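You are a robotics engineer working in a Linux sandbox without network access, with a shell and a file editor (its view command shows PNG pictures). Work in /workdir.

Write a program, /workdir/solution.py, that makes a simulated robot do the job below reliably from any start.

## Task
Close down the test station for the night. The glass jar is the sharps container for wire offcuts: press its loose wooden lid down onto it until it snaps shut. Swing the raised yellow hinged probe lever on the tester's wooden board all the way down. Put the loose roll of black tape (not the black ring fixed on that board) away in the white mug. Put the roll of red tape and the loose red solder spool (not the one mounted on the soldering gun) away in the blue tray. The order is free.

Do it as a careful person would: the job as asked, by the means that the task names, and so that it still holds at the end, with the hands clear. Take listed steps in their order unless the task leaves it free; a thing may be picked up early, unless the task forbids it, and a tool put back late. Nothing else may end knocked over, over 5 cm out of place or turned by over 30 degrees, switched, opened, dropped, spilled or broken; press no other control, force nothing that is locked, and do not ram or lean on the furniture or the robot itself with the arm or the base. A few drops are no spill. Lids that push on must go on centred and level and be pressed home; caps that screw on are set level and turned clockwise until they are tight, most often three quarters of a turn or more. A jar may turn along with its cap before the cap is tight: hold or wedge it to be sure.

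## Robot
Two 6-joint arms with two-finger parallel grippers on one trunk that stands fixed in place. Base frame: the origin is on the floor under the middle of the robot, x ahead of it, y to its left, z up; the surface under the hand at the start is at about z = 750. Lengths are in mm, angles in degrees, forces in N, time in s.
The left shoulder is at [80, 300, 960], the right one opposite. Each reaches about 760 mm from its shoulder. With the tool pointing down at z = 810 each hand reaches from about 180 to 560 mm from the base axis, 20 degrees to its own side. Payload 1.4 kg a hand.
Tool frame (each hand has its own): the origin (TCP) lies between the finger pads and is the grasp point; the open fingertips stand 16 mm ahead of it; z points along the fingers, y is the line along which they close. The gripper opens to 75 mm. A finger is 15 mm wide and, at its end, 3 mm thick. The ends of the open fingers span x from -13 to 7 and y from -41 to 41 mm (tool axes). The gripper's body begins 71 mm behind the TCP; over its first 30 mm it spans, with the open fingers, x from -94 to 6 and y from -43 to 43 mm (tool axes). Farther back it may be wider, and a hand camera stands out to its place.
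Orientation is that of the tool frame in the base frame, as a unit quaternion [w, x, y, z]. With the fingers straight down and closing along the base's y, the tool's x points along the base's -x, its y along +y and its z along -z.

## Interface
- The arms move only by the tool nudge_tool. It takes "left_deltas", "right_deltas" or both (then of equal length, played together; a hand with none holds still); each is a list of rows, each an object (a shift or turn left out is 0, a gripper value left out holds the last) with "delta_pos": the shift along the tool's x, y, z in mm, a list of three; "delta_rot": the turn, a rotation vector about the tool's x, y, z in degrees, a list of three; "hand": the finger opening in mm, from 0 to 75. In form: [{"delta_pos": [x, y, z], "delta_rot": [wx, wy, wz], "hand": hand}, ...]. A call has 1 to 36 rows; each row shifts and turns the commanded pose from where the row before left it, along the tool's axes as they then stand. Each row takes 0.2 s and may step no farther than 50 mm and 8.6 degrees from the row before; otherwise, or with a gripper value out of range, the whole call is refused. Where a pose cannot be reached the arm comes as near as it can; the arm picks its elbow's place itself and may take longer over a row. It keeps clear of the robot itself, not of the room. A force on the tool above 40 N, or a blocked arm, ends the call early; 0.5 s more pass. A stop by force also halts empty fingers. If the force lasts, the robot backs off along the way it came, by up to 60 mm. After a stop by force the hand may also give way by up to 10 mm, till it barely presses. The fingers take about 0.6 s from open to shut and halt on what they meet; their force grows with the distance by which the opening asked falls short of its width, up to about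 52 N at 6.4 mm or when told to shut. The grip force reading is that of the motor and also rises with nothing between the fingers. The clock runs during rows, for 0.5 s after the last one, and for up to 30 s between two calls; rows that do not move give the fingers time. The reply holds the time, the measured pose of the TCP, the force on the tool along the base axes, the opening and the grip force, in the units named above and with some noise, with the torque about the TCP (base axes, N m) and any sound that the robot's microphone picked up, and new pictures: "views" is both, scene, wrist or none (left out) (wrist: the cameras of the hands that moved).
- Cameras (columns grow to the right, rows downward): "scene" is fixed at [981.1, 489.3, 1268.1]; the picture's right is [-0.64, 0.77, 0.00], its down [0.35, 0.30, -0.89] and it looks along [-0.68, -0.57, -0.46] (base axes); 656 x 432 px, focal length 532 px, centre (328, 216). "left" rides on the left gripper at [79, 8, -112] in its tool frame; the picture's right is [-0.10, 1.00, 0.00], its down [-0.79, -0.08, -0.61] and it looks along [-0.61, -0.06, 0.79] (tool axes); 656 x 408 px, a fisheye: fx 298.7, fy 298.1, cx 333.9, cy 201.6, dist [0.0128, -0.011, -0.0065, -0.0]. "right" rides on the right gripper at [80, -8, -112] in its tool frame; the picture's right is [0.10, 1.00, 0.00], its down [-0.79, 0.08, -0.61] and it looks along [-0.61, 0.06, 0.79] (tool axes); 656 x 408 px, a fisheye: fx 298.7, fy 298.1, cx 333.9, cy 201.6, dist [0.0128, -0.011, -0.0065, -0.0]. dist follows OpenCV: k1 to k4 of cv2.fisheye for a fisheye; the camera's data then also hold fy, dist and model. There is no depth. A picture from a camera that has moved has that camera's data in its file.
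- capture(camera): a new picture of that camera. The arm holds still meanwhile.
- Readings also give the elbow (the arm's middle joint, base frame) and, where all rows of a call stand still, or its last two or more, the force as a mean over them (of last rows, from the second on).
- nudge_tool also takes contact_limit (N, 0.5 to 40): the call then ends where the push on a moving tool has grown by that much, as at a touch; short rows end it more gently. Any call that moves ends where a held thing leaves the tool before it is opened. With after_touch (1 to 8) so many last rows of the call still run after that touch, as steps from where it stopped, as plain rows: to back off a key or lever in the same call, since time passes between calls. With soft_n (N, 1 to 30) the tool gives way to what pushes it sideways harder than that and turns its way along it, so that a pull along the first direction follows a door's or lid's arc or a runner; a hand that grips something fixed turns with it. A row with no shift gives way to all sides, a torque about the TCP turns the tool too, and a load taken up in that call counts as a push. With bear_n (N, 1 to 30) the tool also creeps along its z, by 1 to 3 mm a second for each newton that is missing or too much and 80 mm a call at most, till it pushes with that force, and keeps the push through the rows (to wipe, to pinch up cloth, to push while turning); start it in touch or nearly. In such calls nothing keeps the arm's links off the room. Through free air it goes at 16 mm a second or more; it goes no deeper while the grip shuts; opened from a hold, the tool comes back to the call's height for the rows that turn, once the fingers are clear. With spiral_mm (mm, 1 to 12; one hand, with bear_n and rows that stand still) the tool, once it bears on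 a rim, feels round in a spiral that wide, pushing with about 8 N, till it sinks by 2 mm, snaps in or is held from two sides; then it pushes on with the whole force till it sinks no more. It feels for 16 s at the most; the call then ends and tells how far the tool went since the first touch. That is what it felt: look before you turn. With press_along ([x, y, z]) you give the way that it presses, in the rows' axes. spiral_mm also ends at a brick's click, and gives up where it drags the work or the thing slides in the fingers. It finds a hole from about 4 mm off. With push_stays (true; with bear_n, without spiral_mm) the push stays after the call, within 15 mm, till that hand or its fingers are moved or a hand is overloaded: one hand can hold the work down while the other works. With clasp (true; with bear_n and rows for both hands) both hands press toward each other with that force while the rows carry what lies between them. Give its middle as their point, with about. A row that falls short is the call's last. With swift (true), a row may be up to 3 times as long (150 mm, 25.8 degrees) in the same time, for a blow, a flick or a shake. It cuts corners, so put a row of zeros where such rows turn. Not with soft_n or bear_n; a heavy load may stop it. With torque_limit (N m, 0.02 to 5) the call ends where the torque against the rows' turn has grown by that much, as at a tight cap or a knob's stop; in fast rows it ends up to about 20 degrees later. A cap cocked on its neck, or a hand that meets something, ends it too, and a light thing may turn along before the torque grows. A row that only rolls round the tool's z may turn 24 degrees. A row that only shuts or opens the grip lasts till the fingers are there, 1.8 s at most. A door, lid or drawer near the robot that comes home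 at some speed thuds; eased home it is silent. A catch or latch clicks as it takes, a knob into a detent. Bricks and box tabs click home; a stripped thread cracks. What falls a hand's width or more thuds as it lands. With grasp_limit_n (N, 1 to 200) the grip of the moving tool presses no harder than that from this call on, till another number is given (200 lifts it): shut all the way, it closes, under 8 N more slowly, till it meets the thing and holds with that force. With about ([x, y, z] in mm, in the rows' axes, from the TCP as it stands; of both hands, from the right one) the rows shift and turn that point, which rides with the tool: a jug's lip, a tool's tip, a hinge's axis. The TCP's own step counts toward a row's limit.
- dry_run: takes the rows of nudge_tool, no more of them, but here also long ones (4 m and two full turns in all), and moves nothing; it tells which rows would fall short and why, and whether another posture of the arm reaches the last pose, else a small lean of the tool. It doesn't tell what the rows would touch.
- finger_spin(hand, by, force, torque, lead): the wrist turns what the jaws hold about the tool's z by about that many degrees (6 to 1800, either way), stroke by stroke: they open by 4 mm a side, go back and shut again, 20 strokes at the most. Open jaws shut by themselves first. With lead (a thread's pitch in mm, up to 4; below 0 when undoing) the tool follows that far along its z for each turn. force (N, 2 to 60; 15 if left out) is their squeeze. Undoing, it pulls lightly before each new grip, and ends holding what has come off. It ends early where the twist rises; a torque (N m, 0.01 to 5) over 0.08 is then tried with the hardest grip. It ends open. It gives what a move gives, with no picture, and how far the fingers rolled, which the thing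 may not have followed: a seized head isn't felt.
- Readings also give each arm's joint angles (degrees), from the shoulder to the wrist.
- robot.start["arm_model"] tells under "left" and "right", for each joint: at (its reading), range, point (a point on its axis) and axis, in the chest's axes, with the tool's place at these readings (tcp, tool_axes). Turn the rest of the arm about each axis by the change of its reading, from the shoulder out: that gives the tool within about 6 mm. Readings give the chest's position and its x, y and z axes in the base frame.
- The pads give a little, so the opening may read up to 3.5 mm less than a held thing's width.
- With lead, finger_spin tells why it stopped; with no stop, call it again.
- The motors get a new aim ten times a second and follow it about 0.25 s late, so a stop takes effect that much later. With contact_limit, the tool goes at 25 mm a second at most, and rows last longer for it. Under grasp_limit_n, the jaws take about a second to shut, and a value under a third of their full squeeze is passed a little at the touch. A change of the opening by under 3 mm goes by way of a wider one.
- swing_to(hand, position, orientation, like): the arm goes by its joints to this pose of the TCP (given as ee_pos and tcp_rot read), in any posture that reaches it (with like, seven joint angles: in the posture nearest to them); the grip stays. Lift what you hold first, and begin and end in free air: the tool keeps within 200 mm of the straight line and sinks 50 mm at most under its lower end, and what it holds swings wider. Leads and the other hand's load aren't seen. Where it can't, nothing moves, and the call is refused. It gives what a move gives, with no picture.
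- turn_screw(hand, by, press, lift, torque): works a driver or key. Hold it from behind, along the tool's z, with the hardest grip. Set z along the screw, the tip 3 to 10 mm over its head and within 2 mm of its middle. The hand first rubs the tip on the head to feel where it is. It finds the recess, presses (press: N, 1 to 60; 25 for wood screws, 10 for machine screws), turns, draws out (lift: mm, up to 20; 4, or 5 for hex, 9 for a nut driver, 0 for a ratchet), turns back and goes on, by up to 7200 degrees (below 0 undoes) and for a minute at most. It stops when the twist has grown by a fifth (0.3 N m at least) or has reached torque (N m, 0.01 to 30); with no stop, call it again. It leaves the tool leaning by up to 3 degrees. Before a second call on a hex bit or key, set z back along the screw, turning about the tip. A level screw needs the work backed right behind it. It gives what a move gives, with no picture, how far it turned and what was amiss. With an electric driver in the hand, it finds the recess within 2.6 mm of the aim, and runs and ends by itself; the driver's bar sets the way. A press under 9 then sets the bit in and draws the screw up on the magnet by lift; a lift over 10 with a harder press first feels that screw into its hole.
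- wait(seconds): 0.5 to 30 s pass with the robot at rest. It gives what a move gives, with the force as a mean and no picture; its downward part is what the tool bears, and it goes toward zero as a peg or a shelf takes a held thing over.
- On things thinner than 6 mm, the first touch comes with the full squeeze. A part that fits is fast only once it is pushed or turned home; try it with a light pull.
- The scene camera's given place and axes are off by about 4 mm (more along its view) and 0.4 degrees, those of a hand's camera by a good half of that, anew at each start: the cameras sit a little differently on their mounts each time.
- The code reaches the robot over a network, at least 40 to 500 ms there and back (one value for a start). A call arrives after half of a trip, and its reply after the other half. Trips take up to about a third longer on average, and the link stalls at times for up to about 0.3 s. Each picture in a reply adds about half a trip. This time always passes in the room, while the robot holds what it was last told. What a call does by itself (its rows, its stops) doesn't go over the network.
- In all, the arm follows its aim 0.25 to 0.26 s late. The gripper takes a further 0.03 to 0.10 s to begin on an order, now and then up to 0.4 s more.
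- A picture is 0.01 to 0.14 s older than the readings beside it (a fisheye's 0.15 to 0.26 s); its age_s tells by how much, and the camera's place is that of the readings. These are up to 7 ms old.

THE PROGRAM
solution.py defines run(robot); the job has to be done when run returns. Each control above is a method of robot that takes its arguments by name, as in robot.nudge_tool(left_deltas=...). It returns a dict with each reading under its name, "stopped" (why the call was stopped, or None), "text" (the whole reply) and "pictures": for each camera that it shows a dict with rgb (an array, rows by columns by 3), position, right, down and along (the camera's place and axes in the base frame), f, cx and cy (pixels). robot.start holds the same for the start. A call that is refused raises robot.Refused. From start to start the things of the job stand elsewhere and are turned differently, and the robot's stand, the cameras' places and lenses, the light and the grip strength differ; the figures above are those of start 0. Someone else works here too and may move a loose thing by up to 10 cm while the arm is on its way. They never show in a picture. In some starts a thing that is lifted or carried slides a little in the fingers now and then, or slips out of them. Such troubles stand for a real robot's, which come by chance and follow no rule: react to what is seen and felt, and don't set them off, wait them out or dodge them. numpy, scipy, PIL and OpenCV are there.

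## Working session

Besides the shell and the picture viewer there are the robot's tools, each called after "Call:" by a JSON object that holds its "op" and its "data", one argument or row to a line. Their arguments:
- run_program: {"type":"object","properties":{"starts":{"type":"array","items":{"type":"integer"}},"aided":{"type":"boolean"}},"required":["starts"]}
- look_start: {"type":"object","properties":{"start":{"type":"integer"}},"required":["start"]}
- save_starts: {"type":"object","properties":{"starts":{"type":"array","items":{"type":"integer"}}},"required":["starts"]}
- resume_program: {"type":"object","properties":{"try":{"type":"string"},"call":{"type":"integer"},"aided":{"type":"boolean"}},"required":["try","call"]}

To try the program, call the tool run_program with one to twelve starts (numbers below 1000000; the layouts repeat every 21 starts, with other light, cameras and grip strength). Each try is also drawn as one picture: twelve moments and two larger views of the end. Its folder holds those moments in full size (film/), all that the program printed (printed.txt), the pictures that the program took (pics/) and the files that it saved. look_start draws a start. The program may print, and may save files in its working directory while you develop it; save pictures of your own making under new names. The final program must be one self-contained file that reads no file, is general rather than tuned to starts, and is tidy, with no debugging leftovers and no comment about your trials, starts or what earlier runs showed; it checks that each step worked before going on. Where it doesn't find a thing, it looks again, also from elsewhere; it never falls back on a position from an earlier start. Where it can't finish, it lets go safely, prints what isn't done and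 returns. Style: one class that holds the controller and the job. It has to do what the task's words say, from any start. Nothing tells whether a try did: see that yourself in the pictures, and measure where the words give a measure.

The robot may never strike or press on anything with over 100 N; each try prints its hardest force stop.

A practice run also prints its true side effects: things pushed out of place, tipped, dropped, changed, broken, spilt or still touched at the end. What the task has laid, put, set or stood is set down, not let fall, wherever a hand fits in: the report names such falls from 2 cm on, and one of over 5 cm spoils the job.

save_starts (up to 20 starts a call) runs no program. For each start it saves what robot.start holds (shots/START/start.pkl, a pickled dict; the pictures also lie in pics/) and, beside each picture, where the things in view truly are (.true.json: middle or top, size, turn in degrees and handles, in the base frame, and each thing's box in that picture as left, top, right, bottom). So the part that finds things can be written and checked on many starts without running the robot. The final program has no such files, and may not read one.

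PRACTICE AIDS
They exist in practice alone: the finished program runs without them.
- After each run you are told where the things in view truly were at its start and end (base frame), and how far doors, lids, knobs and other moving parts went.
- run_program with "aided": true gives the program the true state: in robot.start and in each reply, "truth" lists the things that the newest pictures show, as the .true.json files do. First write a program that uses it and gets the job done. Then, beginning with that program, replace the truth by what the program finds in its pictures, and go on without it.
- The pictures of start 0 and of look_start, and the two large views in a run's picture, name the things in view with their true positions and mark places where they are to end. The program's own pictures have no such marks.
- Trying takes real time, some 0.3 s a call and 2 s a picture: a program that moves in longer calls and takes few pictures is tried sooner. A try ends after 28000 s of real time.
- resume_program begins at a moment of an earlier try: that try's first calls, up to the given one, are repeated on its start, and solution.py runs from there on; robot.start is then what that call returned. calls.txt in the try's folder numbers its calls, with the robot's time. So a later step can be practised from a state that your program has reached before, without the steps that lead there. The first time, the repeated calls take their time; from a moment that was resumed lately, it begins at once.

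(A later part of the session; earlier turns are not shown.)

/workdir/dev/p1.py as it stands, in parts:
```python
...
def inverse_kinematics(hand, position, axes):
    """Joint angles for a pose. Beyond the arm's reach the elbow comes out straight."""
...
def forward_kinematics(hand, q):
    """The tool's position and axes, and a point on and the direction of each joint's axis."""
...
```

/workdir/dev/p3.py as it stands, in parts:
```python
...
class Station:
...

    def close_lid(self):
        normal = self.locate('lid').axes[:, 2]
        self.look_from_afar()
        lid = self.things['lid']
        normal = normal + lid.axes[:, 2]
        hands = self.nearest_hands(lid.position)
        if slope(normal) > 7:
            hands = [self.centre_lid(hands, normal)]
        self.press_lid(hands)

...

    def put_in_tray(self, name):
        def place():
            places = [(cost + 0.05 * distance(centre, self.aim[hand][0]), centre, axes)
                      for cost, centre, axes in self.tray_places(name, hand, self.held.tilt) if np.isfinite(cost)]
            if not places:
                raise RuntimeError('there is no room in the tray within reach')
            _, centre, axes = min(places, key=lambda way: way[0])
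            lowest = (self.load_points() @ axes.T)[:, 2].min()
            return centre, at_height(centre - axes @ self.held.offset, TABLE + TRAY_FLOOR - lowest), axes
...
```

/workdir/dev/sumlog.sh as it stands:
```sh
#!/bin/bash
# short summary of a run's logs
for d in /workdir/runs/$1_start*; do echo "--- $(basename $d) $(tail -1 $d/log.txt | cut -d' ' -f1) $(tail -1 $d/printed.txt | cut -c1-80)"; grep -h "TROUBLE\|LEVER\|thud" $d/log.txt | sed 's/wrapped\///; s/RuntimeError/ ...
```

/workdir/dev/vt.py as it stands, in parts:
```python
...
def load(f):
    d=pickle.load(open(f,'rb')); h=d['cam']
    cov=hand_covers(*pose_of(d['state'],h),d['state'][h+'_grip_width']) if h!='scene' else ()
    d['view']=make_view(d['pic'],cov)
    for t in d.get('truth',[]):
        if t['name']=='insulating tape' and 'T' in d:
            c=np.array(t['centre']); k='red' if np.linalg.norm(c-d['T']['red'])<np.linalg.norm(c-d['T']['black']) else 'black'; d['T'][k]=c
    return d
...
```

```bash
cd /workdir; dev/sumlog.sh 019; sed -n '/===== black tape/,$p' runs/019_start50/log.txt | cut -c1-200 | sed 's/wrapped\///'
```

```text
--- 019_start43 [200] The test station is closed down.
[84] lower_lever/grip r 1 heard: thud
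[87] LEVER 10 5 true -0.0
--- 019_start44 [241] The test station is closed down.
[90] LEVER 10 5 true -0.0
[119] TROUBLE red tape ('something lies under the red tape')
--- 019_start45 [235] The test station is closed down.
[96] lower_lever r 1 heard: thud
[103] LEVER 11 0 true -0.0
[140] TROUBLE spool ('the spool is not where it was')
--- 019_start46 [206] The test station is closed down.
[80] lower_lever/grip r 1 heard: thud
[82] LEVER 10 5 true -0.0
[150] TROUBLE black tape ('the black tape is not where it was')
[185] put_in_mug/release/grip l 1 heard: thud
--- 019_start47 [211] The test station is closed down.
[89] lower_lever r 1 heard: thud
[95] LEVER 11 0 true -0.0
[191] put_in_mug/release/grip l 1 heard: thud
--- 019_start49 [197] The test station is closed down.
[82] lower_lever r 1 heard: thud
[87] LEVER 10 0 true -0.0
--- 019_start50 [192] The test station is closed down.
[85] LEVER 10 5 true -0.0
--- 019_start52 [226] The test station is closed down.
[54] TROUBLE lid ('the lid has not snapped shut')
[106] lower_lever/grip r 1 heard: thud
[109] LEVER 14 0 true -0.0
[148] TROUBLE spool ('the spool is not where it was')
[140] ===== black tape
[140] PLAN left tilt 18 head -43 clear 21 0.2s
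[142] put_in_mug/pick/grip l 1 aim [281.1 -17.9 921.8] err [-0.4  2.   1. ] w 75.0
[146] put_in_mug/pick/travel/cross l 16 aim [529.  211.8 893.4] err [ 1.2 -0.7  0.8] w 75.0
[146] LOOK 19 left red t:0.67(-2,-0,0) black:0.56(-5,5,-0) spool:0.76(-3,0,-1) mug:0.61(-4,3,0) lid:0.60(-3,4,0) s2@69 tray:0.66(-5,3,0)
[149] pick/close_in/settle l 7 aim [549.9 193.  807.7] err [-1.3  0.3  1.2] w 75.0
[149] LOOK 20 left red t:0.51(-2,0,0) black:0.58(-5,5,-0) mug:0.39(-4,3,0) lid:0.64(-3,4,0) s1@79 tray:0.58(-5,3,0)
[151] put_in_mug/pick l 6 aim [558.9 184.6 769.6] err [-2.2 -0.1 -1.3] w 75.0
[153] put_in_mug/pick/grip l 1 aim [558.9 184.6 769.6] err [-1.2 -0.9 -1.2] w 60.0
[154] put_in_mug/pick l 3 aim [558.9 184.6 789.6] err [-1.5 -0.2 -0.9] w 60.0
[158] put_in_mug/carry l 15 aim [622.   68.8 894.4] err [-0.3 -0.7  7.1] w 60.0
[158] LOOK 21 left mug:0.53(-5,3,0) lid:0.42(-3,4,0) s1@147 lever:0.52(-6,5,-1) HELD [-0.1 -0.1  8.5] lean 21
[160] put_in_mug/settle l 2 aim [622.7  68.5 880.4] err [-0.9 -0.5  0.8] w 60.0
[160] LOOK 22 left mug:0.49(-5,3,1) lid:0.45(-3,4,0) s1@155 lever:0.34(-6,5,-1) HELD [0.  0.1 8.4] lean 20
[162] put_in_mug/settle l 2 aim [622.7  68.4 874.4] err [-0.7 -0.8 -1.6] w 60.0
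[163] put_in_mug l 3 aim [622.7  68.4 864.4] err [ 0.3 -0.2 -6.3] w 60.0
[169] put_in_mug/release/grip l 1 aim [622.7  68.4 864.4] err [-0.6  0.  -6. ] w 63.7
[171] put_in_mug l 9 aim [571.4  89.4 960.4] err [ -6.3   2.8 -17.9] w 63.7
[171] LOOK 23 left lid:0.39(-3,4,0) s1@153 lever:0.64(-6,5,-1)
[171] ===== inspection
[173] inspect/look_out/grip r 1 aim [ 300. -330.  980.] err [ 3.7 -1.4 -0.2] w 74.8
[177] look_out/travel/rest/cross l 15 aim [300. 330. 980.] err [ 2.3  1.1 -2. ] w 63.8
[179] inspect/look_out/travel/cross r 8 aim [ 350. -190. 1040.] err [-0.7 -1.2 -1.9] w 74.8
[179] LOOK 24 right red t:0.68(-3,1,0) spool:0.73(-4,1,-0) lid:0.61(-4,4,0) s0@134 tray:0.74(-5,3,0) lever:0.55(-6,5,-1)
[185] inspect/look_out/grip l 1 aim [300. 330. 980.] err [ 1.9  1.2 -3.2] w 63.8
[187] look_out/travel/rest/cross r 8 aim [ 300. -330.  980.] err [ 1.1 -1.7  1.2] w 74.8
[190] inspect/look_out/travel/cross l 8 aim [ 350.  190. 1040.] err [-0.4 -1.4 -6.3] w 63.8
[190] LOOK 25 left red t:0.70(-3,0,0) spool:0.74(-4,0,-0) lid:0.56(-3,3,0) s1@-9 tray:0.69(-5,2,0) lever:0.37(-6,4,-1)
[190] ===== rest
[192] rest/cross l 8 aim [300. 330. 980.] err [ 1.1  0.4 -1.6] w 64.0
[192] ===== rest
```

```bash
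cd /workdir; cat > dev/snaps.py <<'E'
import pickle,glob,cv2,numpy as np,sys
run=sys.argv[1]; ims=[]
for n in sys.argv[2:]:
    f=glob.glob(f'/workdir/runs/{run}/snap_{int(n):03d}_*.pkl')[0]; im=np.ascontiguousarray(pickle.load(open(f,'rb'))['pic']['rgb'][:408,88:568]); cv2.putText(im,n,(5,20),0,.7,(255,255,255),2); ims.append(im)
while len(ims)%3 and len(ims)>3: ims.append(ims[0]*0)
cv2.imwrite('/workdir/dev/z.png',np.vstack([np.hstack(ims[i:i+3]) for i in range(0,len(ims),3)])[:,:,::-1])
E
ls runs/019_start50/ | tail -8; python3 dev/snaps.py 019_start50 $(ls runs/019_start50/snap* | tail -5 | head -3 | sed 's/.*snap_0*\([0-9]*\)_.*/\1/')
```

```text
snap_019_left.pkl
snap_020_left.pkl
snap_021_left.pkl
snap_022_left.pkl
snap_023_left.pkl
snap_024_right.pkl
snap_025_left.pkl
solution.py
```

View /workdir/dev/z.png

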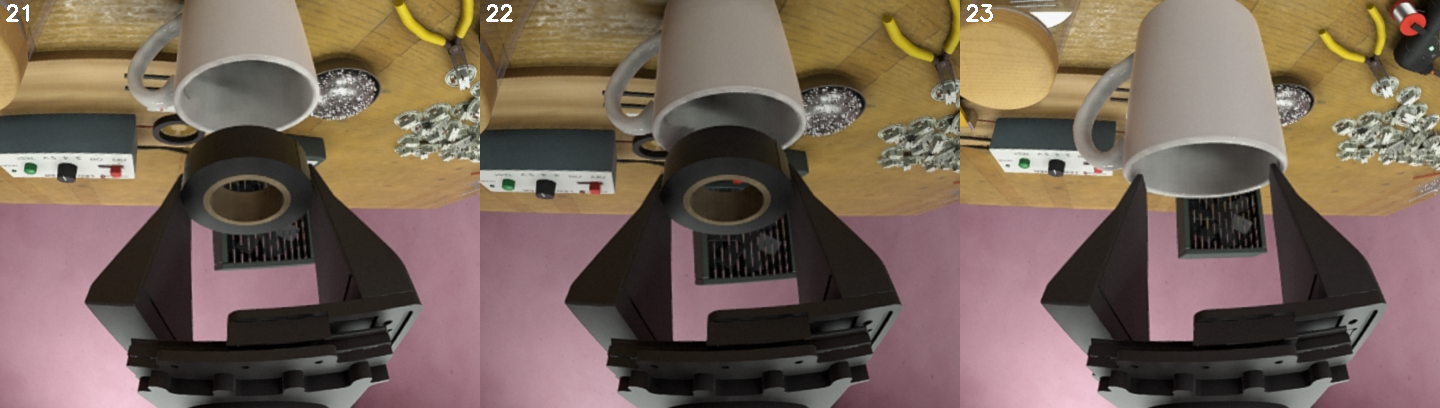

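```bash
cd /workdir; f(){ sed -n "$2" runs/019_start$1/log.txt | sed 's/wrapped\///; s/put_in_tray/PT/; s/put_in_mug/PM/; s/close_lid/CL/' | grep -v "pick/grip\|/rest/" | cut -c1-${3:-170}; }; echo 44; f 44 '/===== red tape/,/===== spool/p' | head -42; echo 45;  f 45 '/===== spool/,/===== black/p' | head -22; echo 46; f 46 '/===== black/,/===== insp/p' | head -16;  echo 52; f 52 '/===== spool/,/===== black/p' | head -16
```

```text
44
[90] ===== red tape
[90] PLAN right tilt 12 head 60 clear 13 1.6s
[99] PT/pick/travel/cross r 22 aim [365.9  -4.7 897.2] err [ 0.3 -1.  -1.9] w 74.9
[99] LOOK 11 right red t:0.55(-7,1,1) black:0.48(-6,0,0) spool:0.68(-7,0,0) mug:0.38(-4,-2,0) lid:0.65(-5,-1,0) s0@-77 tray:0.63(-8,-0,0)
[103] pick/close_in/settle r 7 aim [373.2  11.2 809.2] err [ 0.1 -0.6 -1.1] w 74.9
[103] LOOK 12 right red t:0.51(-7,1,0) spool:0.59(-7,1,0) mug:0.39(-4,-1,0) lid:0.72(-5,-1,-0) s2@-82 tray:0.42(17,-31,0)
[106] PT/pick r 6 aim [377.2  18.8 770.1] err [-0.7 -2.4 -0.8] w 74.9
[109] PT/pick r 3 aim [377.2  18.8 790.1] err [ 1.2 -1.8  0.8] w 59.3
[114] PT/carry r 21 aim [ 383.9 -145.6  815.6] err [1.  2.4 1.6] w 59.3
[114] LOOK 13 right mug:0.39(-5,-2,0) lid:0.70(-6,-1,-0) s0@-54 tray:0.49(17,-31,0) HELD [-2.9 -0.6 10.3] lean 2
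[116] PT/settle r 1 aim [ 381.6 -143.1  807.1] err [-1.   0.2 -1.9] w 59.3
[118] PT/set_down r 7 aim [ 381.6 -143.1  771.1] err [ 0.  -0.  24.9] w 59.3
[119] PT/set_down r 5 aim [ 381.6 -143.1  818.1] err [ 1.7 -0.4  2.6] w 59.3
[119] TROUBLE red tape RuntimeError('something lies under the red tape')
[119] ===== recovery
[120] recover/grip r 1 aim [ 381.6 -143.1  818.1] err [ 1.5 -0.2  2.5] w 59.3
[125] recover/carry r 21 aim [377.2  18.8 790.1] err [ 2.  -1.   3.4] w 59.3
[127] recover/set_down r 4 aim [377.2  18.8 768.1] err [-0.  -0.6  1.6] w 59.3
[128] recover/set_down/release/grip r 1 aim [377.2  18.8 768.1] err [ 2.2 -1.5  2. ] w 71.1
[129] recover/grip r 1 aim [377.2  18.8 768.1] err [ 3.2 -1.8  2.4] w 74.9
[131] recover r 6 aim [372.    9.8 842. ] err [1.1 0.6 1.5] w 74.9
[131] ===== red tape
[135] LOOK 14 scene red t:0.53(-8,0,1) black:0.57(-7,2,0) spool:0.73(-8,1,0) mug:0.69(-6,-1,0) lid:0.81(-6,-1,-0) s1@1 lever:0.53(-10,-1,-1)
[135] PLAN left tilt 24 head -116 clear 14 1.6s
[144] PT/pick/travel/cross l 25 aim [403.4  71.4 889.2] err [1.3 1.1 0.3] w 74.9
[144] PLACE tray [ 353.2 -117.1  765.2] -> [328.4 -83.9 765. ] (100, 100, 1.0)
[144] LOOK 15 left red t:0.67(-8,-1,1) spool:0.72(-7,0,0) lid:0.57(-5,-1,-0) s2@60 tray:0.58(-10,-1,0)
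[147] pick/close_in/settle l 7 aim [387.8  37.1 807. ] err [-0.1  1.1 -1.5] w 74.9
[147] LOOK 16 left red t:0.66(-7,-2,1) spool:0.72(-7,-0,0) lid:0.44(-5,-2,-1) s1@19 tray:0.54(-9,-4,0)
[150] PT/pick l 6 aim [381.2  22.3 770.5] err [ 0.8  1.  -0.3] w 74.9
[153] PT/pick l 3 aim [381.2  22.3 790.5] err [ 0.8  0.3 -0.4] w 59.7
[158] PT/carry l 19 aim [ 358.5 -115.3  816. ] err [0.5 0.2 1.4] w 59.7
[158] LOOK 17 left mug:0.51(-4,-3,0) lid:0.68(-5,-2,-0) s1@80 tray:0.65(-8,-3,0) HELD [ 0.2  0.3 10.8] lean 1
[160] PT/settle l 1 aim [ 357.5 -115.6  807.4] err [-0.3  0.9 -0. ] w 59.7
[162] PT/set_down l 7 aim [ 357.5 -115.6  771.4] err [0.8 0.1 3.3] w 59.7
[163] PT/set_down/release/grip l 1 aim [ 357.5 -115.6  771.4] err [ 0.1 -0.3  2.5] w 71.4
[165] PT l 10 aim [320.5 -90.5 913.8] err [-0.6 -0.9  0.2] w 71.4
[165] LOOK 18 left red t:0.67(-5,-3,-0) black:0.50(-5,-1,0) spool:0.68(-7,-1,0) mug:0.57(-5,-3,0) lid:0.72(-5,-2,-0) s1@83 tray:0.75(-8,-3,0) lever:0.46(-10,-2,-1)
[165] ===== spool
45
[133] ===== spool
[133] PLAN right tilt 12 head 90 clear 4 0.8s
[140] PT/pick/travel/cross r 21 aim [228.5 -41.1 885.4] err [3.3 1.1 0.8] w 72.4
[140] LOOK 16 right mug:0.55(4,4,0) lid:0.69(7,6,-2) s1@92
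[140] TROUBLE spool RuntimeError('the spool is not where it was')
[140] ===== recovery
[143] recover/grip r 1 aim [228.5 -41.1 885.4] err [3.1 0.5 0.6] w 72.4
[145] recover r 6 aim [228.5 -51.5 959.3] err [1.6 0.8 3. ] w 72.4
[145] ===== spool
[150] LOOK 17 scene black:0.59(2,3,0) spool:0.74(3,5,-0) mug:0.71(4,4,1) tray:0.62(-1,3,-0) lever:0.58(3,7,0)
[150] PLAN right tilt 12 head 74 clear 51 0.8s
[157] PT/pick/travel/cross r 17 aim [288.   66.3 897.3] err [ 3.6 -0.1  3.2] w 72.4
[157] LOOK 18 right black:0.55(2,3,0) spool:0.67(3,3,-0) mug:0.63(4,5,1) lid:0.61(7,6,-2) s1@134
[160] pick/close_in/settle r 7 aim [293.7  81.7 809.2] err [4.1 0.4 3.2] w 72.4
[162] pick/close_in/settle r 1 aim [293.7  81.7 809.2] err [0.3 1.2 1.5] w 72.4
[162] LOOK 19 right black:0.54(3,3,0) spool:0.59(4,3,-0) mug:0.53(4,5,1) lid:0.39(7,7,-1) s3@139
[165] PT/pick r 6 aim [296.4  90.3 770. ] err [-0.1 -2.6 -1.1] w 72.4
[168] PT/pick r 3 aim [296.4  90.3 790. ] err [ 1.   0.2 -0.5] w 52.1
[173] PT/carry r 19 aim [ 353.5 -195.5  815.6] err [0.5 1.2 1. ] w 52.1
[173] LOOK 20 right black:0.39(2,3,-0) mug:0.51(4,5,1) tray:0.53(2,3,-0) lever:0.46(3,7,-0) HELD [-4.7 -0.1 12.2] lean 5
[175] PT/settle r 1 aim [ 350.8 -199.2  814.5] err [-0.8  0.9  0.6] w 52.1
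[177] PT/set_down r 7 aim [ 350.8 -199.2  778.5] err [-5.5 -1.1 -0.2] w 52.1
46
[140] ===== black tape
[140] PLAN left tilt 48 head -59 clear 45 0.1s
[147] PM/pick/travel/cross l 19 aim [571.6 246.9 855.6] err [-0.4  3.  -1.5] w 75.0
[147] LOOK 19 left black:0.51(0,-1,0) spool:0.62(-3,-0,-0) mug:0.53(-1,-1,0) lid:0.57[528,-63,838] s1@77 tray:0.56(-4,3,0)
[150] pick/close_in/settle l 7 aim [607.  189.3 795.2] err [-2.1  1.1 -3.1] w 75.0
[150] pick/close_in/settle l 1 aim [607.  189.3 795.2] err [0.8 0.7 1.2] w 75.0
[150] LOOK 20 left spool:0.47(-2,-1,-0) mug:0.40(-1,-1,0) tray:0.47(-4,3,0)
[150] TROUBLE black tape RuntimeError('the black tape is not where it was')
[150] ===== recovery
[152] recover/grip l 1 aim [607.  189.3 795.2] err [1.  0.7 0.6] w 75.0
[154] recover l 6 aim [587.9 221.1 853.7] err [4.3 0.6 3.6] w 75.0
[154] ===== black tape
[158] LOOK 21 scene black:0.59(-2,-2,0) spool:0.60(-3,-0,-0) mug:0.69(-1,-1,0) lid:0.82(-2,1,-0) s1@92 tray:0.57(-4,3,0) lever:0.56(-8,1,-1)
[158] PLAN left tilt 48 head -29 clear 25 0.1s
[163] PM/pick/travel/cross l 14 aim [534.2 207.7 855.9] err [3.2 1.9 0.6] w 75.0
[163] LOOK 22 left black:0.58(3,-3,0) mug:0.53(-1,-1,1) lid:0.53(-2,1,-0) s1@56 tray:0.42(-4,2,0) lever:0.35(-8,1,-1)
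52
[139] ===== spool
[139] PLAN left tilt 30 head -72 clear 23 0.9s
[144] PT/pick/travel/cross l 13 aim [455.  154.6 882.9] err [-1.7  2.  -3.1] w 75.0
[144] LOOK 19 left red t:0.53(2,2,0) black:0.57(-1,7,-0) spool:0.67(-1,7,-0) mug:0.60(-1,8,1) lid:0.65(1,6,1) s1@66 tray:0.67(-1,4,1)
[147] pick/close_in/settle l 7 aim [468.5 112.3 804.9] err [-3.6  2.9 -3. ] w 75.0
[148] pick/close_in/settle l 1 aim [468.5 112.3 804.9] err [0.6 0.3 0.8] w 75.0
[148] LOOK 20 left black:0.57(-1,6,-0) mug:0.44(-1,8,1) tray:0.58(-1,4,1)
[148] TROUBLE spool RuntimeError('the spool is not where it was')
[148] ===== recovery
[149] recover/grip l 1 aim [468.5 112.3 804.9] err [1.2 0.8 0.8] w 75.0
[151] recover l 6 aim [460.8 136.1 873.2] err [1.5 0.5 2.6] w 75.0
[151] ===== spool
[155] LOOK 21 scene black:0.62(-1,6,-0) spool:0.74(-1,5,0) mug:0.71(-1,7,1) lid:0.78(1,6,1) s1@44 tray:0.56(-1,4,1) lever:0.70(1,6,0)
[155] PLAN left tilt 36 head -9 clear 17 1.1s
[161] PT/pick/travel/cross l 14 aim [327.   33.7 875.2] err [ 0.9 -2.8 -1.3] w 75.0
[161] LOOK 22 left red t:0.61(3,2,0) black:0.50(-1,6,-0) spool:0.66(-0,5,0) mug:0.57(-1,7,1) lid:0.63(1,6,1) s1@93 tray:0.69(-1,4,1) lever:0.35(1,6,0)
```

```bash
cd /workdir; grep -h "PLACE" runs/019_start*/log.txt | grep -v "lid" | cut -c1-120; grep -A1 "PLACE spool" runs/019_start45/log.txt | cut -c1-200; python3 - <<'E'
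import pickle,glob,cv2,numpy as np
ims=[]
for s,n in ((44,12),(44,13),(46,20),(45,15),(45,14),(45,13)):
    f=glob.glob(f'/workdir/runs/019_start{s}/snap_{n:03d}_*.pkl')[0]; im=np.ascontiguousarray(pickle.load(open(f,'rb'))['pic']['rgb'][:408,40:616]); cv2.putText(im,f'{s}/{n}',(5,20),0,.7,(255,255,255),2); ims.append(cv2.resize(im,None,fx=.85,fy=.85,interpolation=cv2.INTER_AREA))
cv2.imwrite('/workdir/dev/z.png',np.vstack([np.hstack(ims[i:i+3]) for i in range(0,len(ims),3)])[:,:,::-1])
E
```

```text
[144] PLACE tray [ 353.2 -117.1  765.2] -> [328.4 -83.9 765. ] (100, 100, 1.0)
[114] PLACE tray [ 382.  -176.5  765.1] -> [ 387.2 -193.2  765. ] (100, 100, 1.0)
[114] PLACE spool [297.6  91.7 763.9] -> [229.1 -11.3 764. ] (100, 100, 1.0)
[114] PLACE spool [229.1 -11.3 764. ] -> [229.1 -11.3 764. ] (100, 100, 40.0)
[15] PLACE tray [318.5 -56.5 764.7] -> [280.5 -36.6 765. ] (100, 100, 1.0)
[21] PLACE tray [280.8 -30.8 765. ] -> [313.1 -56.1 765. ] (100, 100, 1.0)
[38] PLACE red tape [408.1  33.5 759.6] -> [392.6  21.2 759.5] (100, 100, 1.0)
[38] PLACE spool [475.8  85.9 764.2] -> [461.1  72.1 764. ] (100, 100, 1.0)
[54] PLACE red tape [389.4  18.  759.3] -> [411.7  34.7 759.5] (100, 100, 1.0)
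[54] PLACE spool [455.2  65.9 763.5] -> [481.4  87.1 764. ] (100, 100, 1.0)
[64] PLACE red tape [409.1  34.9 759.6] -> [394.8  27.6 759.5] (100, 100, 1.0)
[64] PLACE spool [478.   87.9 764.1] -> [463.3  78.1 764. ] (100, 100, 1.0)
[64] PLACE black tape [543.8 168.1 759.4] -> [527.7 155.4 759.5] (100, 100, 1.0)
[75] PLACE red tape [392.4  25.7 759.4] -> [407.   37.1 759.5] (100, 100, 1.0)
[75] PLACE spool [459.8  74.6 763.8] -> [476.7  89.8 764. ] (100, 100, 1.0)
[75] PLACE black tape [521.8 148.  759.2] -> [545.7 174.  759.5] (100, 100, 1.0)
[114] PLACE spool [297.6  91.7 763.9] -> [229.1 -11.3 764. ] (100, 100, 1.0)
[114] PLACE spool [229.1 -11.3 764. ] -> [229.1 -11.3 764. ] (100, 100, 40.0)
[114] LOOK 13 right red t:0.51(7,4,0) spool:0.44(-64,-100,-12) lid:0.38(7,6,-1) s3@101 tray:0.47(-12,3,0)
```

View /workdir/dev/z.png

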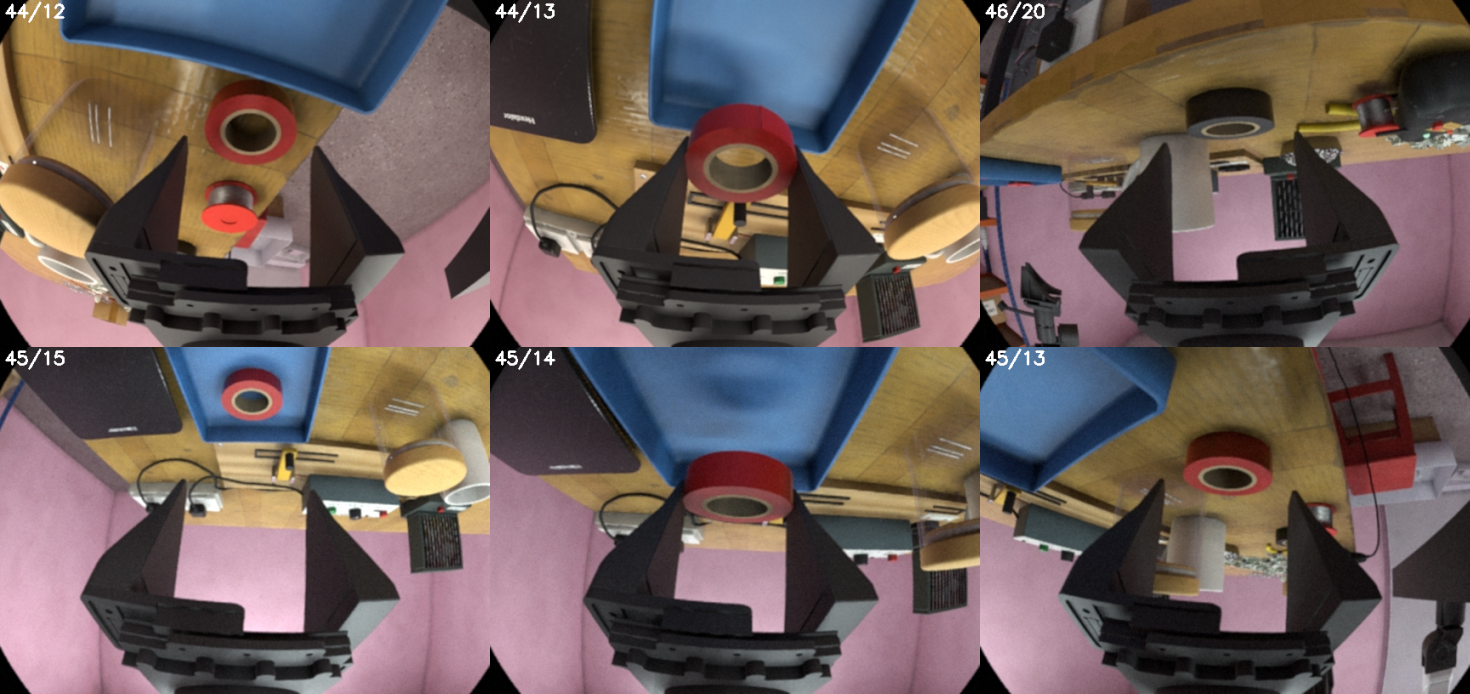

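```bash
cd /workdir; f(){ sed -n "$2" runs/019_start$1/log.txt | sed 's/wrapped\///; s/put_in_tray/PT/; s/put_in_mug/PM/; s/close_lid\///; s/centre_lid/CEN/; s/press_lid/PRS/' | grep -v "/grip\|/cross\|/settle" | cut -c1-${3:-230}; }; echo 52; f 52 '1,/===== lever/p' ; echo 47;  f 47 '/===== lid/,/===== lever/p' | sed 's/LOOK \([0-9]* [a-z]*\).* lid:/LOOK \1 lid:/'
```

```text
52
[0] ===== survey
[5] LOOK 1 right red t:0.56(-23,-11,0) spool:0.66(-30,-14,0) lid:0.54(-20,-6,-4) s23@46 tray:0.61(-16,-11,-0) lever:0.59(-18,-0,0)
[12] LOOK 2 left red t:0.65(-8,-3,0) black:0.66(-12,-0,0) spool:0.66(-12,-2,-0) mug:0.59(-10,8,0) lid:0.70(-6,-0,-2) s22@51 tray:0.68(-3,-5,0) lever:0.45(-5,6,-0)
[12] ===== lid
[15] LOOK 3 scene red t:0.65(-2,-4,0) black:0.64(-4,-3,0) spool:0.67(-5,-4,-0) mug:0.71(-2,2,0) lid:0.78(-2,-3,-1) s21@50 tray:0.47(-0,-5,0) lever:0.73(-1,2,0) TRUE lid [492. -32. 844.] 19 jar [495. -28. 792.]
[20] LOOK 4 right red t:0.58(4,4,1) black:0.54(3,2,0) spool:0.66(2,3,0) mug:0.45(4,7,0) lid:0.71(5,3,-1) s20@47 tray:0.62(5,3,0) lever:0.45(3,7,-0) TRUE lid [492. -32. 844.] 19 jar [495. -28. 792.]
[23] LOOK 5 right red t:0.59(6,5,1) black:0.50(4,4,0) spool:0.53(4,5,0) mug:0.43(5,8,0) lid:0.72(6,4,-1) s20@44 tray:0.61(7,4,-0) TRUE lid [492. -32. 844.] 19 jar [495. -28. 792.]
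[30] CEN r 10 aim [466.2 -65.3 873.3] err [-0.6  0.6 -0.4] w 0.0
[31] CEN/bear r 1 aim [466.2 -65.3 872.9] err [-5.4 -3.2 -5.3] w 0.0
[32] CEN/bear r 3 aim [466.2 -65.3 867.5] err [ -9.2  -4.5 -14. ] w 0.0
[34] CEN/bear r 8 aim [467.5 -63.7 853.3] err [-12.2  -6.3 -10.4] w 0.0
[36] CEN r 4 aim [450.1 -76.1 872.9] err [-0.5  0.7  0.3] w 0.0
[36] PLACE lid [498.5 -27.5 843. ] -> [502.4 -23.  839. ] (8, 8, 4)
[38] PLACE lid [502.4 -23.  839. ] -> [478.5 -41.3 841. ] (100, 100, 3.5)
[38] PLACE red tape [408.1  33.5 759.6] -> [392.6  21.2 759.5] (100, 100, 1.0)
[38] PLACE spool [475.8  85.9 764.2] -> [461.1  72.1 764. ] (100, 100, 1.0)
[38] LOOK 6 right red t:0.52(-17,-12,0) spool:0.66(-21,-17,-0) mug:0.51(-2,5,0) lid:0.34(-19,-12,-6) s6@69 lever:0.61(-4,5,-0) TRUE lid [492. -31. 843.] 13 jar [495. -28. 792.]
[44] PRS r 3 aim [473.5 -42.6 865.8] err [-0.7  2.2 12.2] w 0.0
[46] PRS/bear r 7 aim [473.5 -42.6 878.1] err [-1.7  1.4 -7.7] w 0.0
[47] PRS/bear r 4 aim [473.5 -42.6 870.4] err [-2.3  0.7 -1. ] w 0.0
[48] PRS/bear r 1 aim [473.5 -42.6 869.4] err [-2.4  0.2 -0.6] w 0.0
[49] PRS/bear r 1 aim [473.5 -42.6 868.7] err [-4.3 -1.1 -2.4] w 0.0
[50] PRS/bear r 2 aim [473.5 -42.6 866.3] err [-6.2 -1.8 -5.1] w 0.0
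[52] PRS/bear r 5 aim [473.5 -42.6 861.2] err [-1.3  1.   9.3] w 0.0
[54] PRS r 7 aim [454.8 -54.4 942.7] err [ 0.2  1.4 -8.2] w 0.0
[54] PLACE red tape [389.4  18.  759.3] -> [411.7  34.7 759.5] (100, 100, 1.0)
[54] PLACE spool [455.2  65.9 763.5] -> [481.4  87.1 764. ] (100, 100, 1.0)
[54] PLACE lid [472.9 -42.4 835.9] -> [501.3 -25.8 841. ] (100, 100, 3.5)
[54] LOOK 7 right red t:0.59(3,5,1) black:0.55(0,3,0) spool:0.66(3,5,0) lid:0.54(4,2,2) s1@-3 lever:0.61(-1,6,-0) TRUE lid [495. -28. 838.] 0 jar [495. -28. 792.]
[54] TROUBLE lid RuntimeError('the lid has not snapped shut')
[54] ===== recovery
[54] ===== lid
[58] LOOK 8 scene red t:0.65(3,5,1) black:0.58(1,3,0) spool:0.66(3,5,0) mug:0.71(-1,6,0) lid:0.78(5,3,2) s1@-16 tray:0.56(1,4,0) lever:0.73(-1,6,-0) TRUE lid [495. -28. 838.] 0 jar [495. -28. 792.]
[64] PLACE red tape [409.1  34.9 759.6] -> [394.8  27.6 759.5] (100, 100, 1.0)
[64] PLACE lid [498.7 -25.  839.7] -> [488.9 -29.1 841. ] (100, 100, 3.5)
[64] PLACE spool [478.   87.9 764.1] -> [463.3  78.1 764. ] (100, 100, 1.0)
[64] PLACE black tape [543.8 168.1 759.4] -> [527.7 155.4 759.5] (100, 100, 1.0)
[64] LOOK 9 right red t:0.57(-14,-4,0) black:0.48(-23,-16,0) spool:0.64(-17,-8,-0) mug:0.44(-1,6,0) lid:0.51(-10,-3,-2) s4@26 lever:0.66(-4,5,-0) TRUE lid [495. -28. 838.] 0 jar [495. -28. 792.]
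[69] PRS r 3 aim [485.  -30.7 864.8] err [0.9 1.3 7.8] w 0.0
[71] PRS/bear r 4 aim [485.  -30.7 872.6] err [ 0.6  1.2 -0.3] w 0.0
[72] PRS/bear r 1 aim [485.  -30.7 872.4] err [ 1.   0.1 -1. ] w 0.0
[72] PRS/bear r 1 aim [485.  -30.7 871.4] err [ 0.5 -0.1 -0. ] w 0.0
[73] PRS/bear r 2 aim [485.  -30.7 871.4] err [2.  0.5 1.5] w 0.0
[75] PRS r 6 aim [466.3 -42.4 941.7] err [ 1.4  1.3 -4.1] w 0.0
[75] PLACE red tape [392.4  25.7 759.4] -> [407.   37.1 759.5] (100, 100, 1.0)
[75] PLACE lid [484.2 -31.2 835.2] -> [496.4 -23.8 841. ] (100, 100, 3.5)
[75] PLACE spool [459.8  74.6 763.8] -> [476.7  89.8 764. ] (100, 100, 1.0)
[75] PLACE black tape [521.8 148.  759.2] -> [545.7 174.  759.5] (100, 100, 1.0)
[75] LOOK 10 right red t:0.59(-1,8,1) black:0.56(-0,8,0) spool:0.64(-0,8,0) mug:0.34(-1,6,0) lid:0.58(0,4,4) s3@18 lever:0.60(-3,6,-0) TRUE lid [496. -28. 838.] 0 jar [495. -28. 792.]
[75] ===== lever
47
[12] ===== lid
[15] PLACE tray [318.5 -56.5 764.7] -> [280.5 -36.6 765. ] (100, 100, 1.0)
[15] LOOK 3 scene lid:0.82(4,7,-1) s20@50 tray:0.53(-30,33,-0) lever:0.67(2,6,0) TRUE lid [492. -32. 844.] 19 jar [495. -28. 792.]
[21] PLACE tray [280.8 -30.8 765. ] -> [313.1 -56.1 765. ] (100, 100, 1.0)
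[21] LOOK 4 right lid:0.71(-3,3,-2) s16@48 tray:0.51(-1,-1,-0) TRUE lid [492. -32. 844.] 19 jar [495. -28. 792.]
[24] LOOK 5 right lid:0.68(-5,1,-2) s17@46 tray:0.72(-4,-3,-0) TRUE lid [492. -32. 844.] 19 jar [495. -28. 792.]
[30] CEN r 9 aim [456.2 -70.1 872. ] err [ 0.6 -0.3  1. ] w 0.0
[31] CEN/bear r 1 aim [456.2 -70.1 873. ] err [-5.3 -2.9 -5.2] w 0.0
[32] CEN/bear r 3 aim [456.2 -70.1 867.8] err [-6.4 -3.8 -5.2] w 0.0
[33] CEN/bear r 3 aim [457.4 -68.6 862.5] err [-7.7 -4.4 -0.8] w 0.0
[34] CEN/bear r 2 aim [458.6 -67.  861.6] err [-8.8 -5.6  0. ] w 0.0
[35] CEN/bear r 2 aim [459.9 -65.4 861.4] err [-9.4 -6.6 -0. ] w 0.0
[36] CEN/bear r 2 aim [461.1 -63.8 861.3] err [-10.6  -7.8   0.2] w 0.0
[37] CEN/bear r 2 aim [462.3 -62.2 861.3] err [-11.9  -9.3   0. ] w 0.0
[38] CEN/bear r 2 aim [463.6 -60.7 861.2] err [-12.9 -10.6  -0. ] w 0.0
[39] CEN/bear r 2 aim [464.8 -59.1 861. ] err [-14.1 -12.1   0.3] w 0.0
[40] CEN/bear r 2 aim [466.  -57.5 861.1] err [-14.9 -13.4   0.4] w 0.0
[42] CEN/bear r 2 aim [467.3 -55.9 861.3] err [-15.1 -13.9  -0. ] w 0.0
[43] CEN/bear r 2 aim [468.5 -54.4 861. ] err [-15.2 -14.3   0.3] w 0.0
[44] CEN/bear r 2 aim [469.7 -52.8 861.1] err [-14.7 -14.9   0.5] w 0.0
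[45] CEN/bear r 2 aim [470.9 -51.2 861.4] err [-13.5 -14.2   0. ] w 0.0
[47] CEN r 6 aim [452.5 -71.7 891.4] err [1.3 0.3 3.1] w 0.0 heard: snap
[47] PLACE lid [486.9 -30.6 842. ] -> [490.6 -25.9 839. ] (8, 8, 4)
[50] LOOK 6 right lid:0.59(-6,-1,2) s1@-115 lever:0.64(-7,5,-0) TRUE lid [505. -19. 838.] 0 jar [505. -19. 792.]
[54] PRS r 3 aim [499.  -19.9 869.6] err [-0.1 -0.6  2.8] w 0.0
[56] PRS/bear r 2 aim [499.  -19.9 872.4] err [-3.  -1.8 -6.4] w 0.0
[57] PRS/bear r 4 aim [499.  -19.9 865.9] err [-2.7 -2.1 -2. ] w 0.0
[58] PRS/bear r 2 aim [499.  -19.9 863.9] err [-3.1 -1.9 -2. ] w 0.0
[59] PRS/bear r 3 aim [499.  -19.9 861.8] err [0.3 0.2 6.9] w 0.0
[61] PRS r 7 aim [480.4 -31.7 946.5] err [1.6 0.4 1.2] w 0.0
[61] LOOK 7 right lid:0.59(-7,-1,1) s1@-45 lever:0.69(-8,5,-0) TRUE lid [505. -19. 838.] 0 jar [505. -19. 792.]
[61] ===== lever
```

```bash
cd /workdir; grep -H "snap" runs/019_start*/log.txt | grep -v TROUBLE | sed 's/runs.019_//; s/wrapped\///; s/close_lid\///' | cut -c1-150; cd dev; python3 - <<'E'
from replay import *
ims=[]
for n in (5,6,7,9,10):
    d=pickle.load(open(glob.glob(f'/workdir/runs/019_start52/snap_{n:03d}_*.pkl')[0],'rb')); s=d['state']
    print(n,s['right_ee_pos'],s['right_joint angles'],s['right_contact_force'],d['pic'].get('age_s'),np.array(d['pic']['along'])*100,d['mem']['estimate'][6:12])
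    if n>5: ims.append(np.ascontiguousarray(d['pic']['rgb'][:300,88:568]))
cv2.imwrite('z.png',np.vstack([np.hstack(ims[:2]),np.hstack(ims[2:])])[:,:,::-1])
E
sed -n '/^\[36\]/,/^\[44\]/p;/^\[58\]/,/^\[69\]/p' ../runs/019_start52/log.txt | grep -v "LOOK\|PLACE" | cut -c1-150
```

```text
start43/log.txt:[49] press_lid r 3 aim [495.4 -25.8 867.7] err [0.1 0.7 2.1] w 0.0 heard: snap
start44/log.txt:[45] centre_lid r 4 aim [451.8 -70.4 895.9] err [-0.1  1.4  4. ] w 0.0 heard: snap
start45/log.txt:[48] centre_lid r 4 aim [419.6 -70.2 894.7] err [ 0.2 -1.3 -0.3] w 0.0 heard: snap
start46/log.txt:[46] press_lid r 3 aim [526.3 -61.3 867.9] err [-0.9 -0.5  1.6] w 0.0 heard: snap
start47/log.txt:[47] centre_lid r 6 aim [452.5 -71.7 891.4] err [1.3 0.3 3.1] w 0.0 heard: snap
start49/log.txt:[48] press_lid r 3 aim [497.4 -28.2 868. ] err [-0.7 -0.6  2.2] w 0.0 heard: snap
start50/log.txt:[52] press_lid/bear r 1 aim [493.1 -23.6 867.9] err [-0.6 -0.4 -2.7] w 0.0 heard: snap
start52/log.txt:[68] press_lid/settle r 1 aim [485.  -30.7 876.8] err [-0.3  1.6 -1.6] w 0.0 heard: snap
5 [453.6, -81.0, 916.9] [28.7, 35.4, 0.0, 71.8, 57.2, 82.9, -23.1] [-0.3, -0.5, 1.8] 0.157 [ 44.4  68.6 -57.6] [ 0.4  0.2 -0.5 -2.4  0.2  2.6]
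6 [475.4, -46.8, 934.5] [31.7, 57.0, 0.0, 29.4, 82.2, 90.2, -2.5] [10.0, 5.9, 2.6] 0.18 [ 59.6  46.5 -65.5] [ 0.4  0.1 -0.3 -2.7  0.3  2.5]
7 [452.3, -63.2, 928.6] [31.4, 42.1, 0.0, 57.8, 67.5, 90.0, -2.9] [-0.4, 0.4, -1.9] 0.182 [ 60.5  47.4 -63.9] [ 0.5 -1.4  1.2 -2.7  0.3  2.8]
9 [478.8, -50.7, 929.4] [31.2, 56.4, 0.0, 31.7, 80.4, 90.5, -2.8] [10.7, 6.3, 3.1] 0.155 [ 60.5  46.1 -64.9] [ 0.6 -1.2  1.3 -2.9  0.4  2.8]
10 [467.1, -52.0, 931.1] [31.8, 47.3, 0.0, 48.2, 71.0, 90.7, -2.6] [4.4, 2.2, -0.3] 0.159 [ 61.7  47.4 -62.9] [ 0.6 -1.7  1.6 -2.7  0.6  2.8]
[36] wrapped/close_lid/centre_lid r 4 aim [450.1 -76.1 872.9] err [-0.5  0.7  0.3] w 0.0
[36] wrapped/close_lid/press_lid/grip r 1 aim [450.1 -76.1 872.9] err [-0.5  0.7  0.3] w 0.0
[38] close_lid/press_lid/travel/cross r 7 aim [484.  -34.5 945.2] err [ -1.5  -0.7 -10. ] w 0.0
[42] close_lid/press_lid/settle r 5 aim [473.5 -42.6 877.8] err [-0.9  1.5 10. ] w 0.0
[43] close_lid/press_lid/settle r 1 aim [473.5 -42.6 877.8] err [0.4 1.5 1.9] w 0.0
[44] wrapped/close_lid/press_lid r 3 aim [473.5 -42.6 865.8] err [-0.7  2.2 12.2] w 0.0
[58] close_lid/look_from_afar/rest/cross r 14 aim [ 300. -330.  980.] err [ 1.6 -0.8 -3.5] w 0.0
[60] wrapped/close_lid/press_lid/grip r 1 aim [ 300. -330.  980.] err [ 1.8 -0.6 -3.4] w 0.0
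[64] close_lid/press_lid/travel/cross r 15 aim [481.7 -36.4 945.9] err [  0.1  -2.7 -12.3] w 0.0
[67] close_lid/press_lid/settle r 5 aim [485.  -30.7 876.8] err [-2.2 -5.  -4.6] w 0.0
[68] close_lid/press_lid/settle r 1 aim [485.  -30.7 876.8] err [-0.3  1.6 -1.6] w 0.0 heard: snap
[69] wrapped/close_lid/press_lid r 3 aim [485.  -30.7 864.8] err [0.9 1.3 7.8] w 0.0
```

View /workdir/dev/z.png

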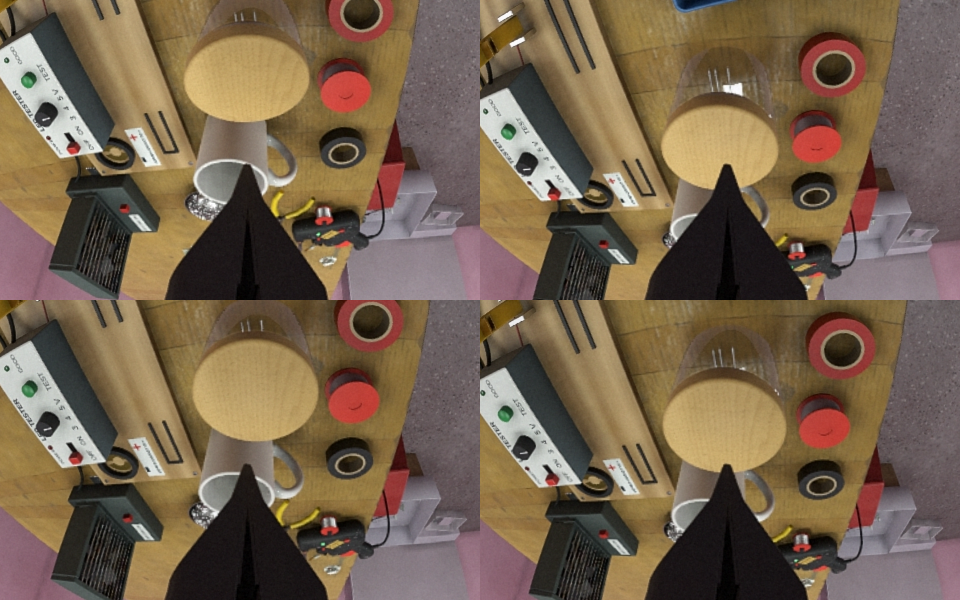

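```bash
cd /workdir/dev; python3 - <<'E'
from replay import *
for n in (5,6,7,9,10):
    d=pickle.load(open(glob.glob(f'/workdir/runs/019_start52/snap_{n:03d}_*.pkl')[0],'rb')); s=d['state']
    w,x,y,z=s['right_tcp_rot']; R=Rotation.from_quat([x,y,z,w]).as_matrix(); p=np.array(s['right_ee_pos'])
    q=inverse_kinematics('right',p,R); P,_,_,_=forward_kinematics('right',q)
    print(n,'cam in tool',(np.array(d['pic']['position'])-p)@R,'ik',q,'fk-p',P-p,s['clock'])
# how far does the arm go on after a call? camera-in-tool over all snaps
out=[]
for f in sorted(glob.glob('/workdir/runs/019_start*/snap_*_[lr]*.pkl')):
    d=pickle.load(open(f,'rb')); s=d['state']; h=d['cam']
    w,x,y,z=s[h+'_tcp_rot']; R=Rotation.from_quat([x,y,z,w]).as_matrix(); p=np.array(s[h+'_ee_pos'])
    out.append((f[18:25],h,f[-14:],s[h+'_joint angles'][3],(np.array(d['pic']['position'])-p)@R))
import collections
G=collections.defaultdict(list)
for o in out: G[o[:2]].append(o)
for k,v in G.items():
    m=np.median([o[4] for o in v],0)
    for o in v:
        if np.linalg.norm(o[4]-m)>1.0 or o[3]<40: print(k,o[2],'elbow',o[3],o[4]-m)
E
```

```text
5 cam in tool [  80.7   -7.8 -111.2] ik [ 28.7  35.3  72.   57.1   7.  -23.1] fk-p [ 0. -0.  0.] 23.4
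6 cam in tool [  80.5   -8.  -111.6] ik [31.7 57.1 29.2 82.3 -0.2 -2.5] fk-p [ 0.  0. -0.] 38.3
7 cam in tool [  81.    -7.8 -110.8] ik [31.4 42.3 57.4 67.8  0.  -2.9] fk-p [ 0.  0. -0.] 53.5
9 cam in tool [  79.6   -7.8 -111.2] ik [31.2 56.3 32.1 80.2 -0.5 -2.7] fk-p [-0. -0.  0.] 63.8
10 cam in tool [  80.6   -8.2 -110.8] ik [31.9 47.3 48.3 71.  -0.8 -2.5] fk-p [ 0. -0. -0.] 75.0
('start43', 'right') _005_right.pkl elbow 75.8 [ 0.4 -0.1  1.2]
('start43', 'right') _006_right.pkl elbow 38.8 [-0.1 -0.4 -0.3]
('start43', 'left') p_002_left.pkl elbow 85.6 [ 0.3 -1.1 -0.1]
('start43', 'left') p_019_left.pkl elbow 54.0 [0.7 0.2 1. ]
('start43', 'left') p_021_left.pkl elbow 37.4 [ 0.2 -0.3  0.4]
('start44', 'right') _006_right.pkl elbow 39.0 [-0.1 -0.1 -0.3]
('start44', 'right') _010_right.pkl elbow 75.6 [-1.1 -0.2  0.1]
('start44', 'right') _013_right.pkl elbow 108.8 [-0.8 -0.7  0.1]
('start45', 'right') _004_right.pkl elbow 68.6 [ 0.9 -0.3 -0.3]
('start45', 'right') _005_right.pkl elbow 77.2 [ 0.7 -0.9 -0.5]
('start46', 'right') _005_right.pkl elbow 66.0 [-0.6  0.4  0.9]
('start46', 'right') _009_right.pkl elbow 42.7 [ 0.7 -0.8  0.6]
('start46', 'right') _010_right.pkl elbow 68.9 [-0.  -1.1 -0.2]
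('start47', 'right') _004_right.pkl elbow 66.2 [-1.   0.1  0.3]
('start47', 'right') _006_right.pkl elbow 43.6 [-1.3  1.  -0.6]
('start47', 'right') _007_right.pkl elbow 33.0 [2.3 0.7 2.3]
('start49', 'right') _006_right.pkl elbow 39.1 [ 0.2  0.5 -0.1]
('start49', 'right') _007_right.pkl elbow 39.1 [ 0.  -0.3 -1.4]
('start49', 'right') _008_right.pkl elbow 72.5 [-0.9 -1.   0. ]
('start49', 'left') p_013_left.pkl elbow 36.7 [ 0.2 -0.9 -0.2]
('start49', 'left') p_014_left.pkl elbow 27.2 [ 0.2 -0.4 -0.2]
('start49', 'left') p_019_left.pkl elbow 56.2 [ 1.2  0.2 -0.2]
('start50', 'right') _006_right.pkl elbow 38.8 [-0.1 -0.   0.1]
('start50', 'right') _007_right.pkl elbow 39.8 [ 0.1 -0.2 -0. ]
('start52', 'right') _006_right.pkl elbow 29.4 [-0.   0.2 -0.6]
('start52', 'right') _009_right.pkl elbow 31.7 [-0.9  0.4 -0.2]
('start52', 'right') _011_right.pkl elbow 70.8 [-0.5 -0.9  1.1]
('start52', 'right') _012_right.pkl elbow 50.3 [-1.1 -0.5 -0.2]
```

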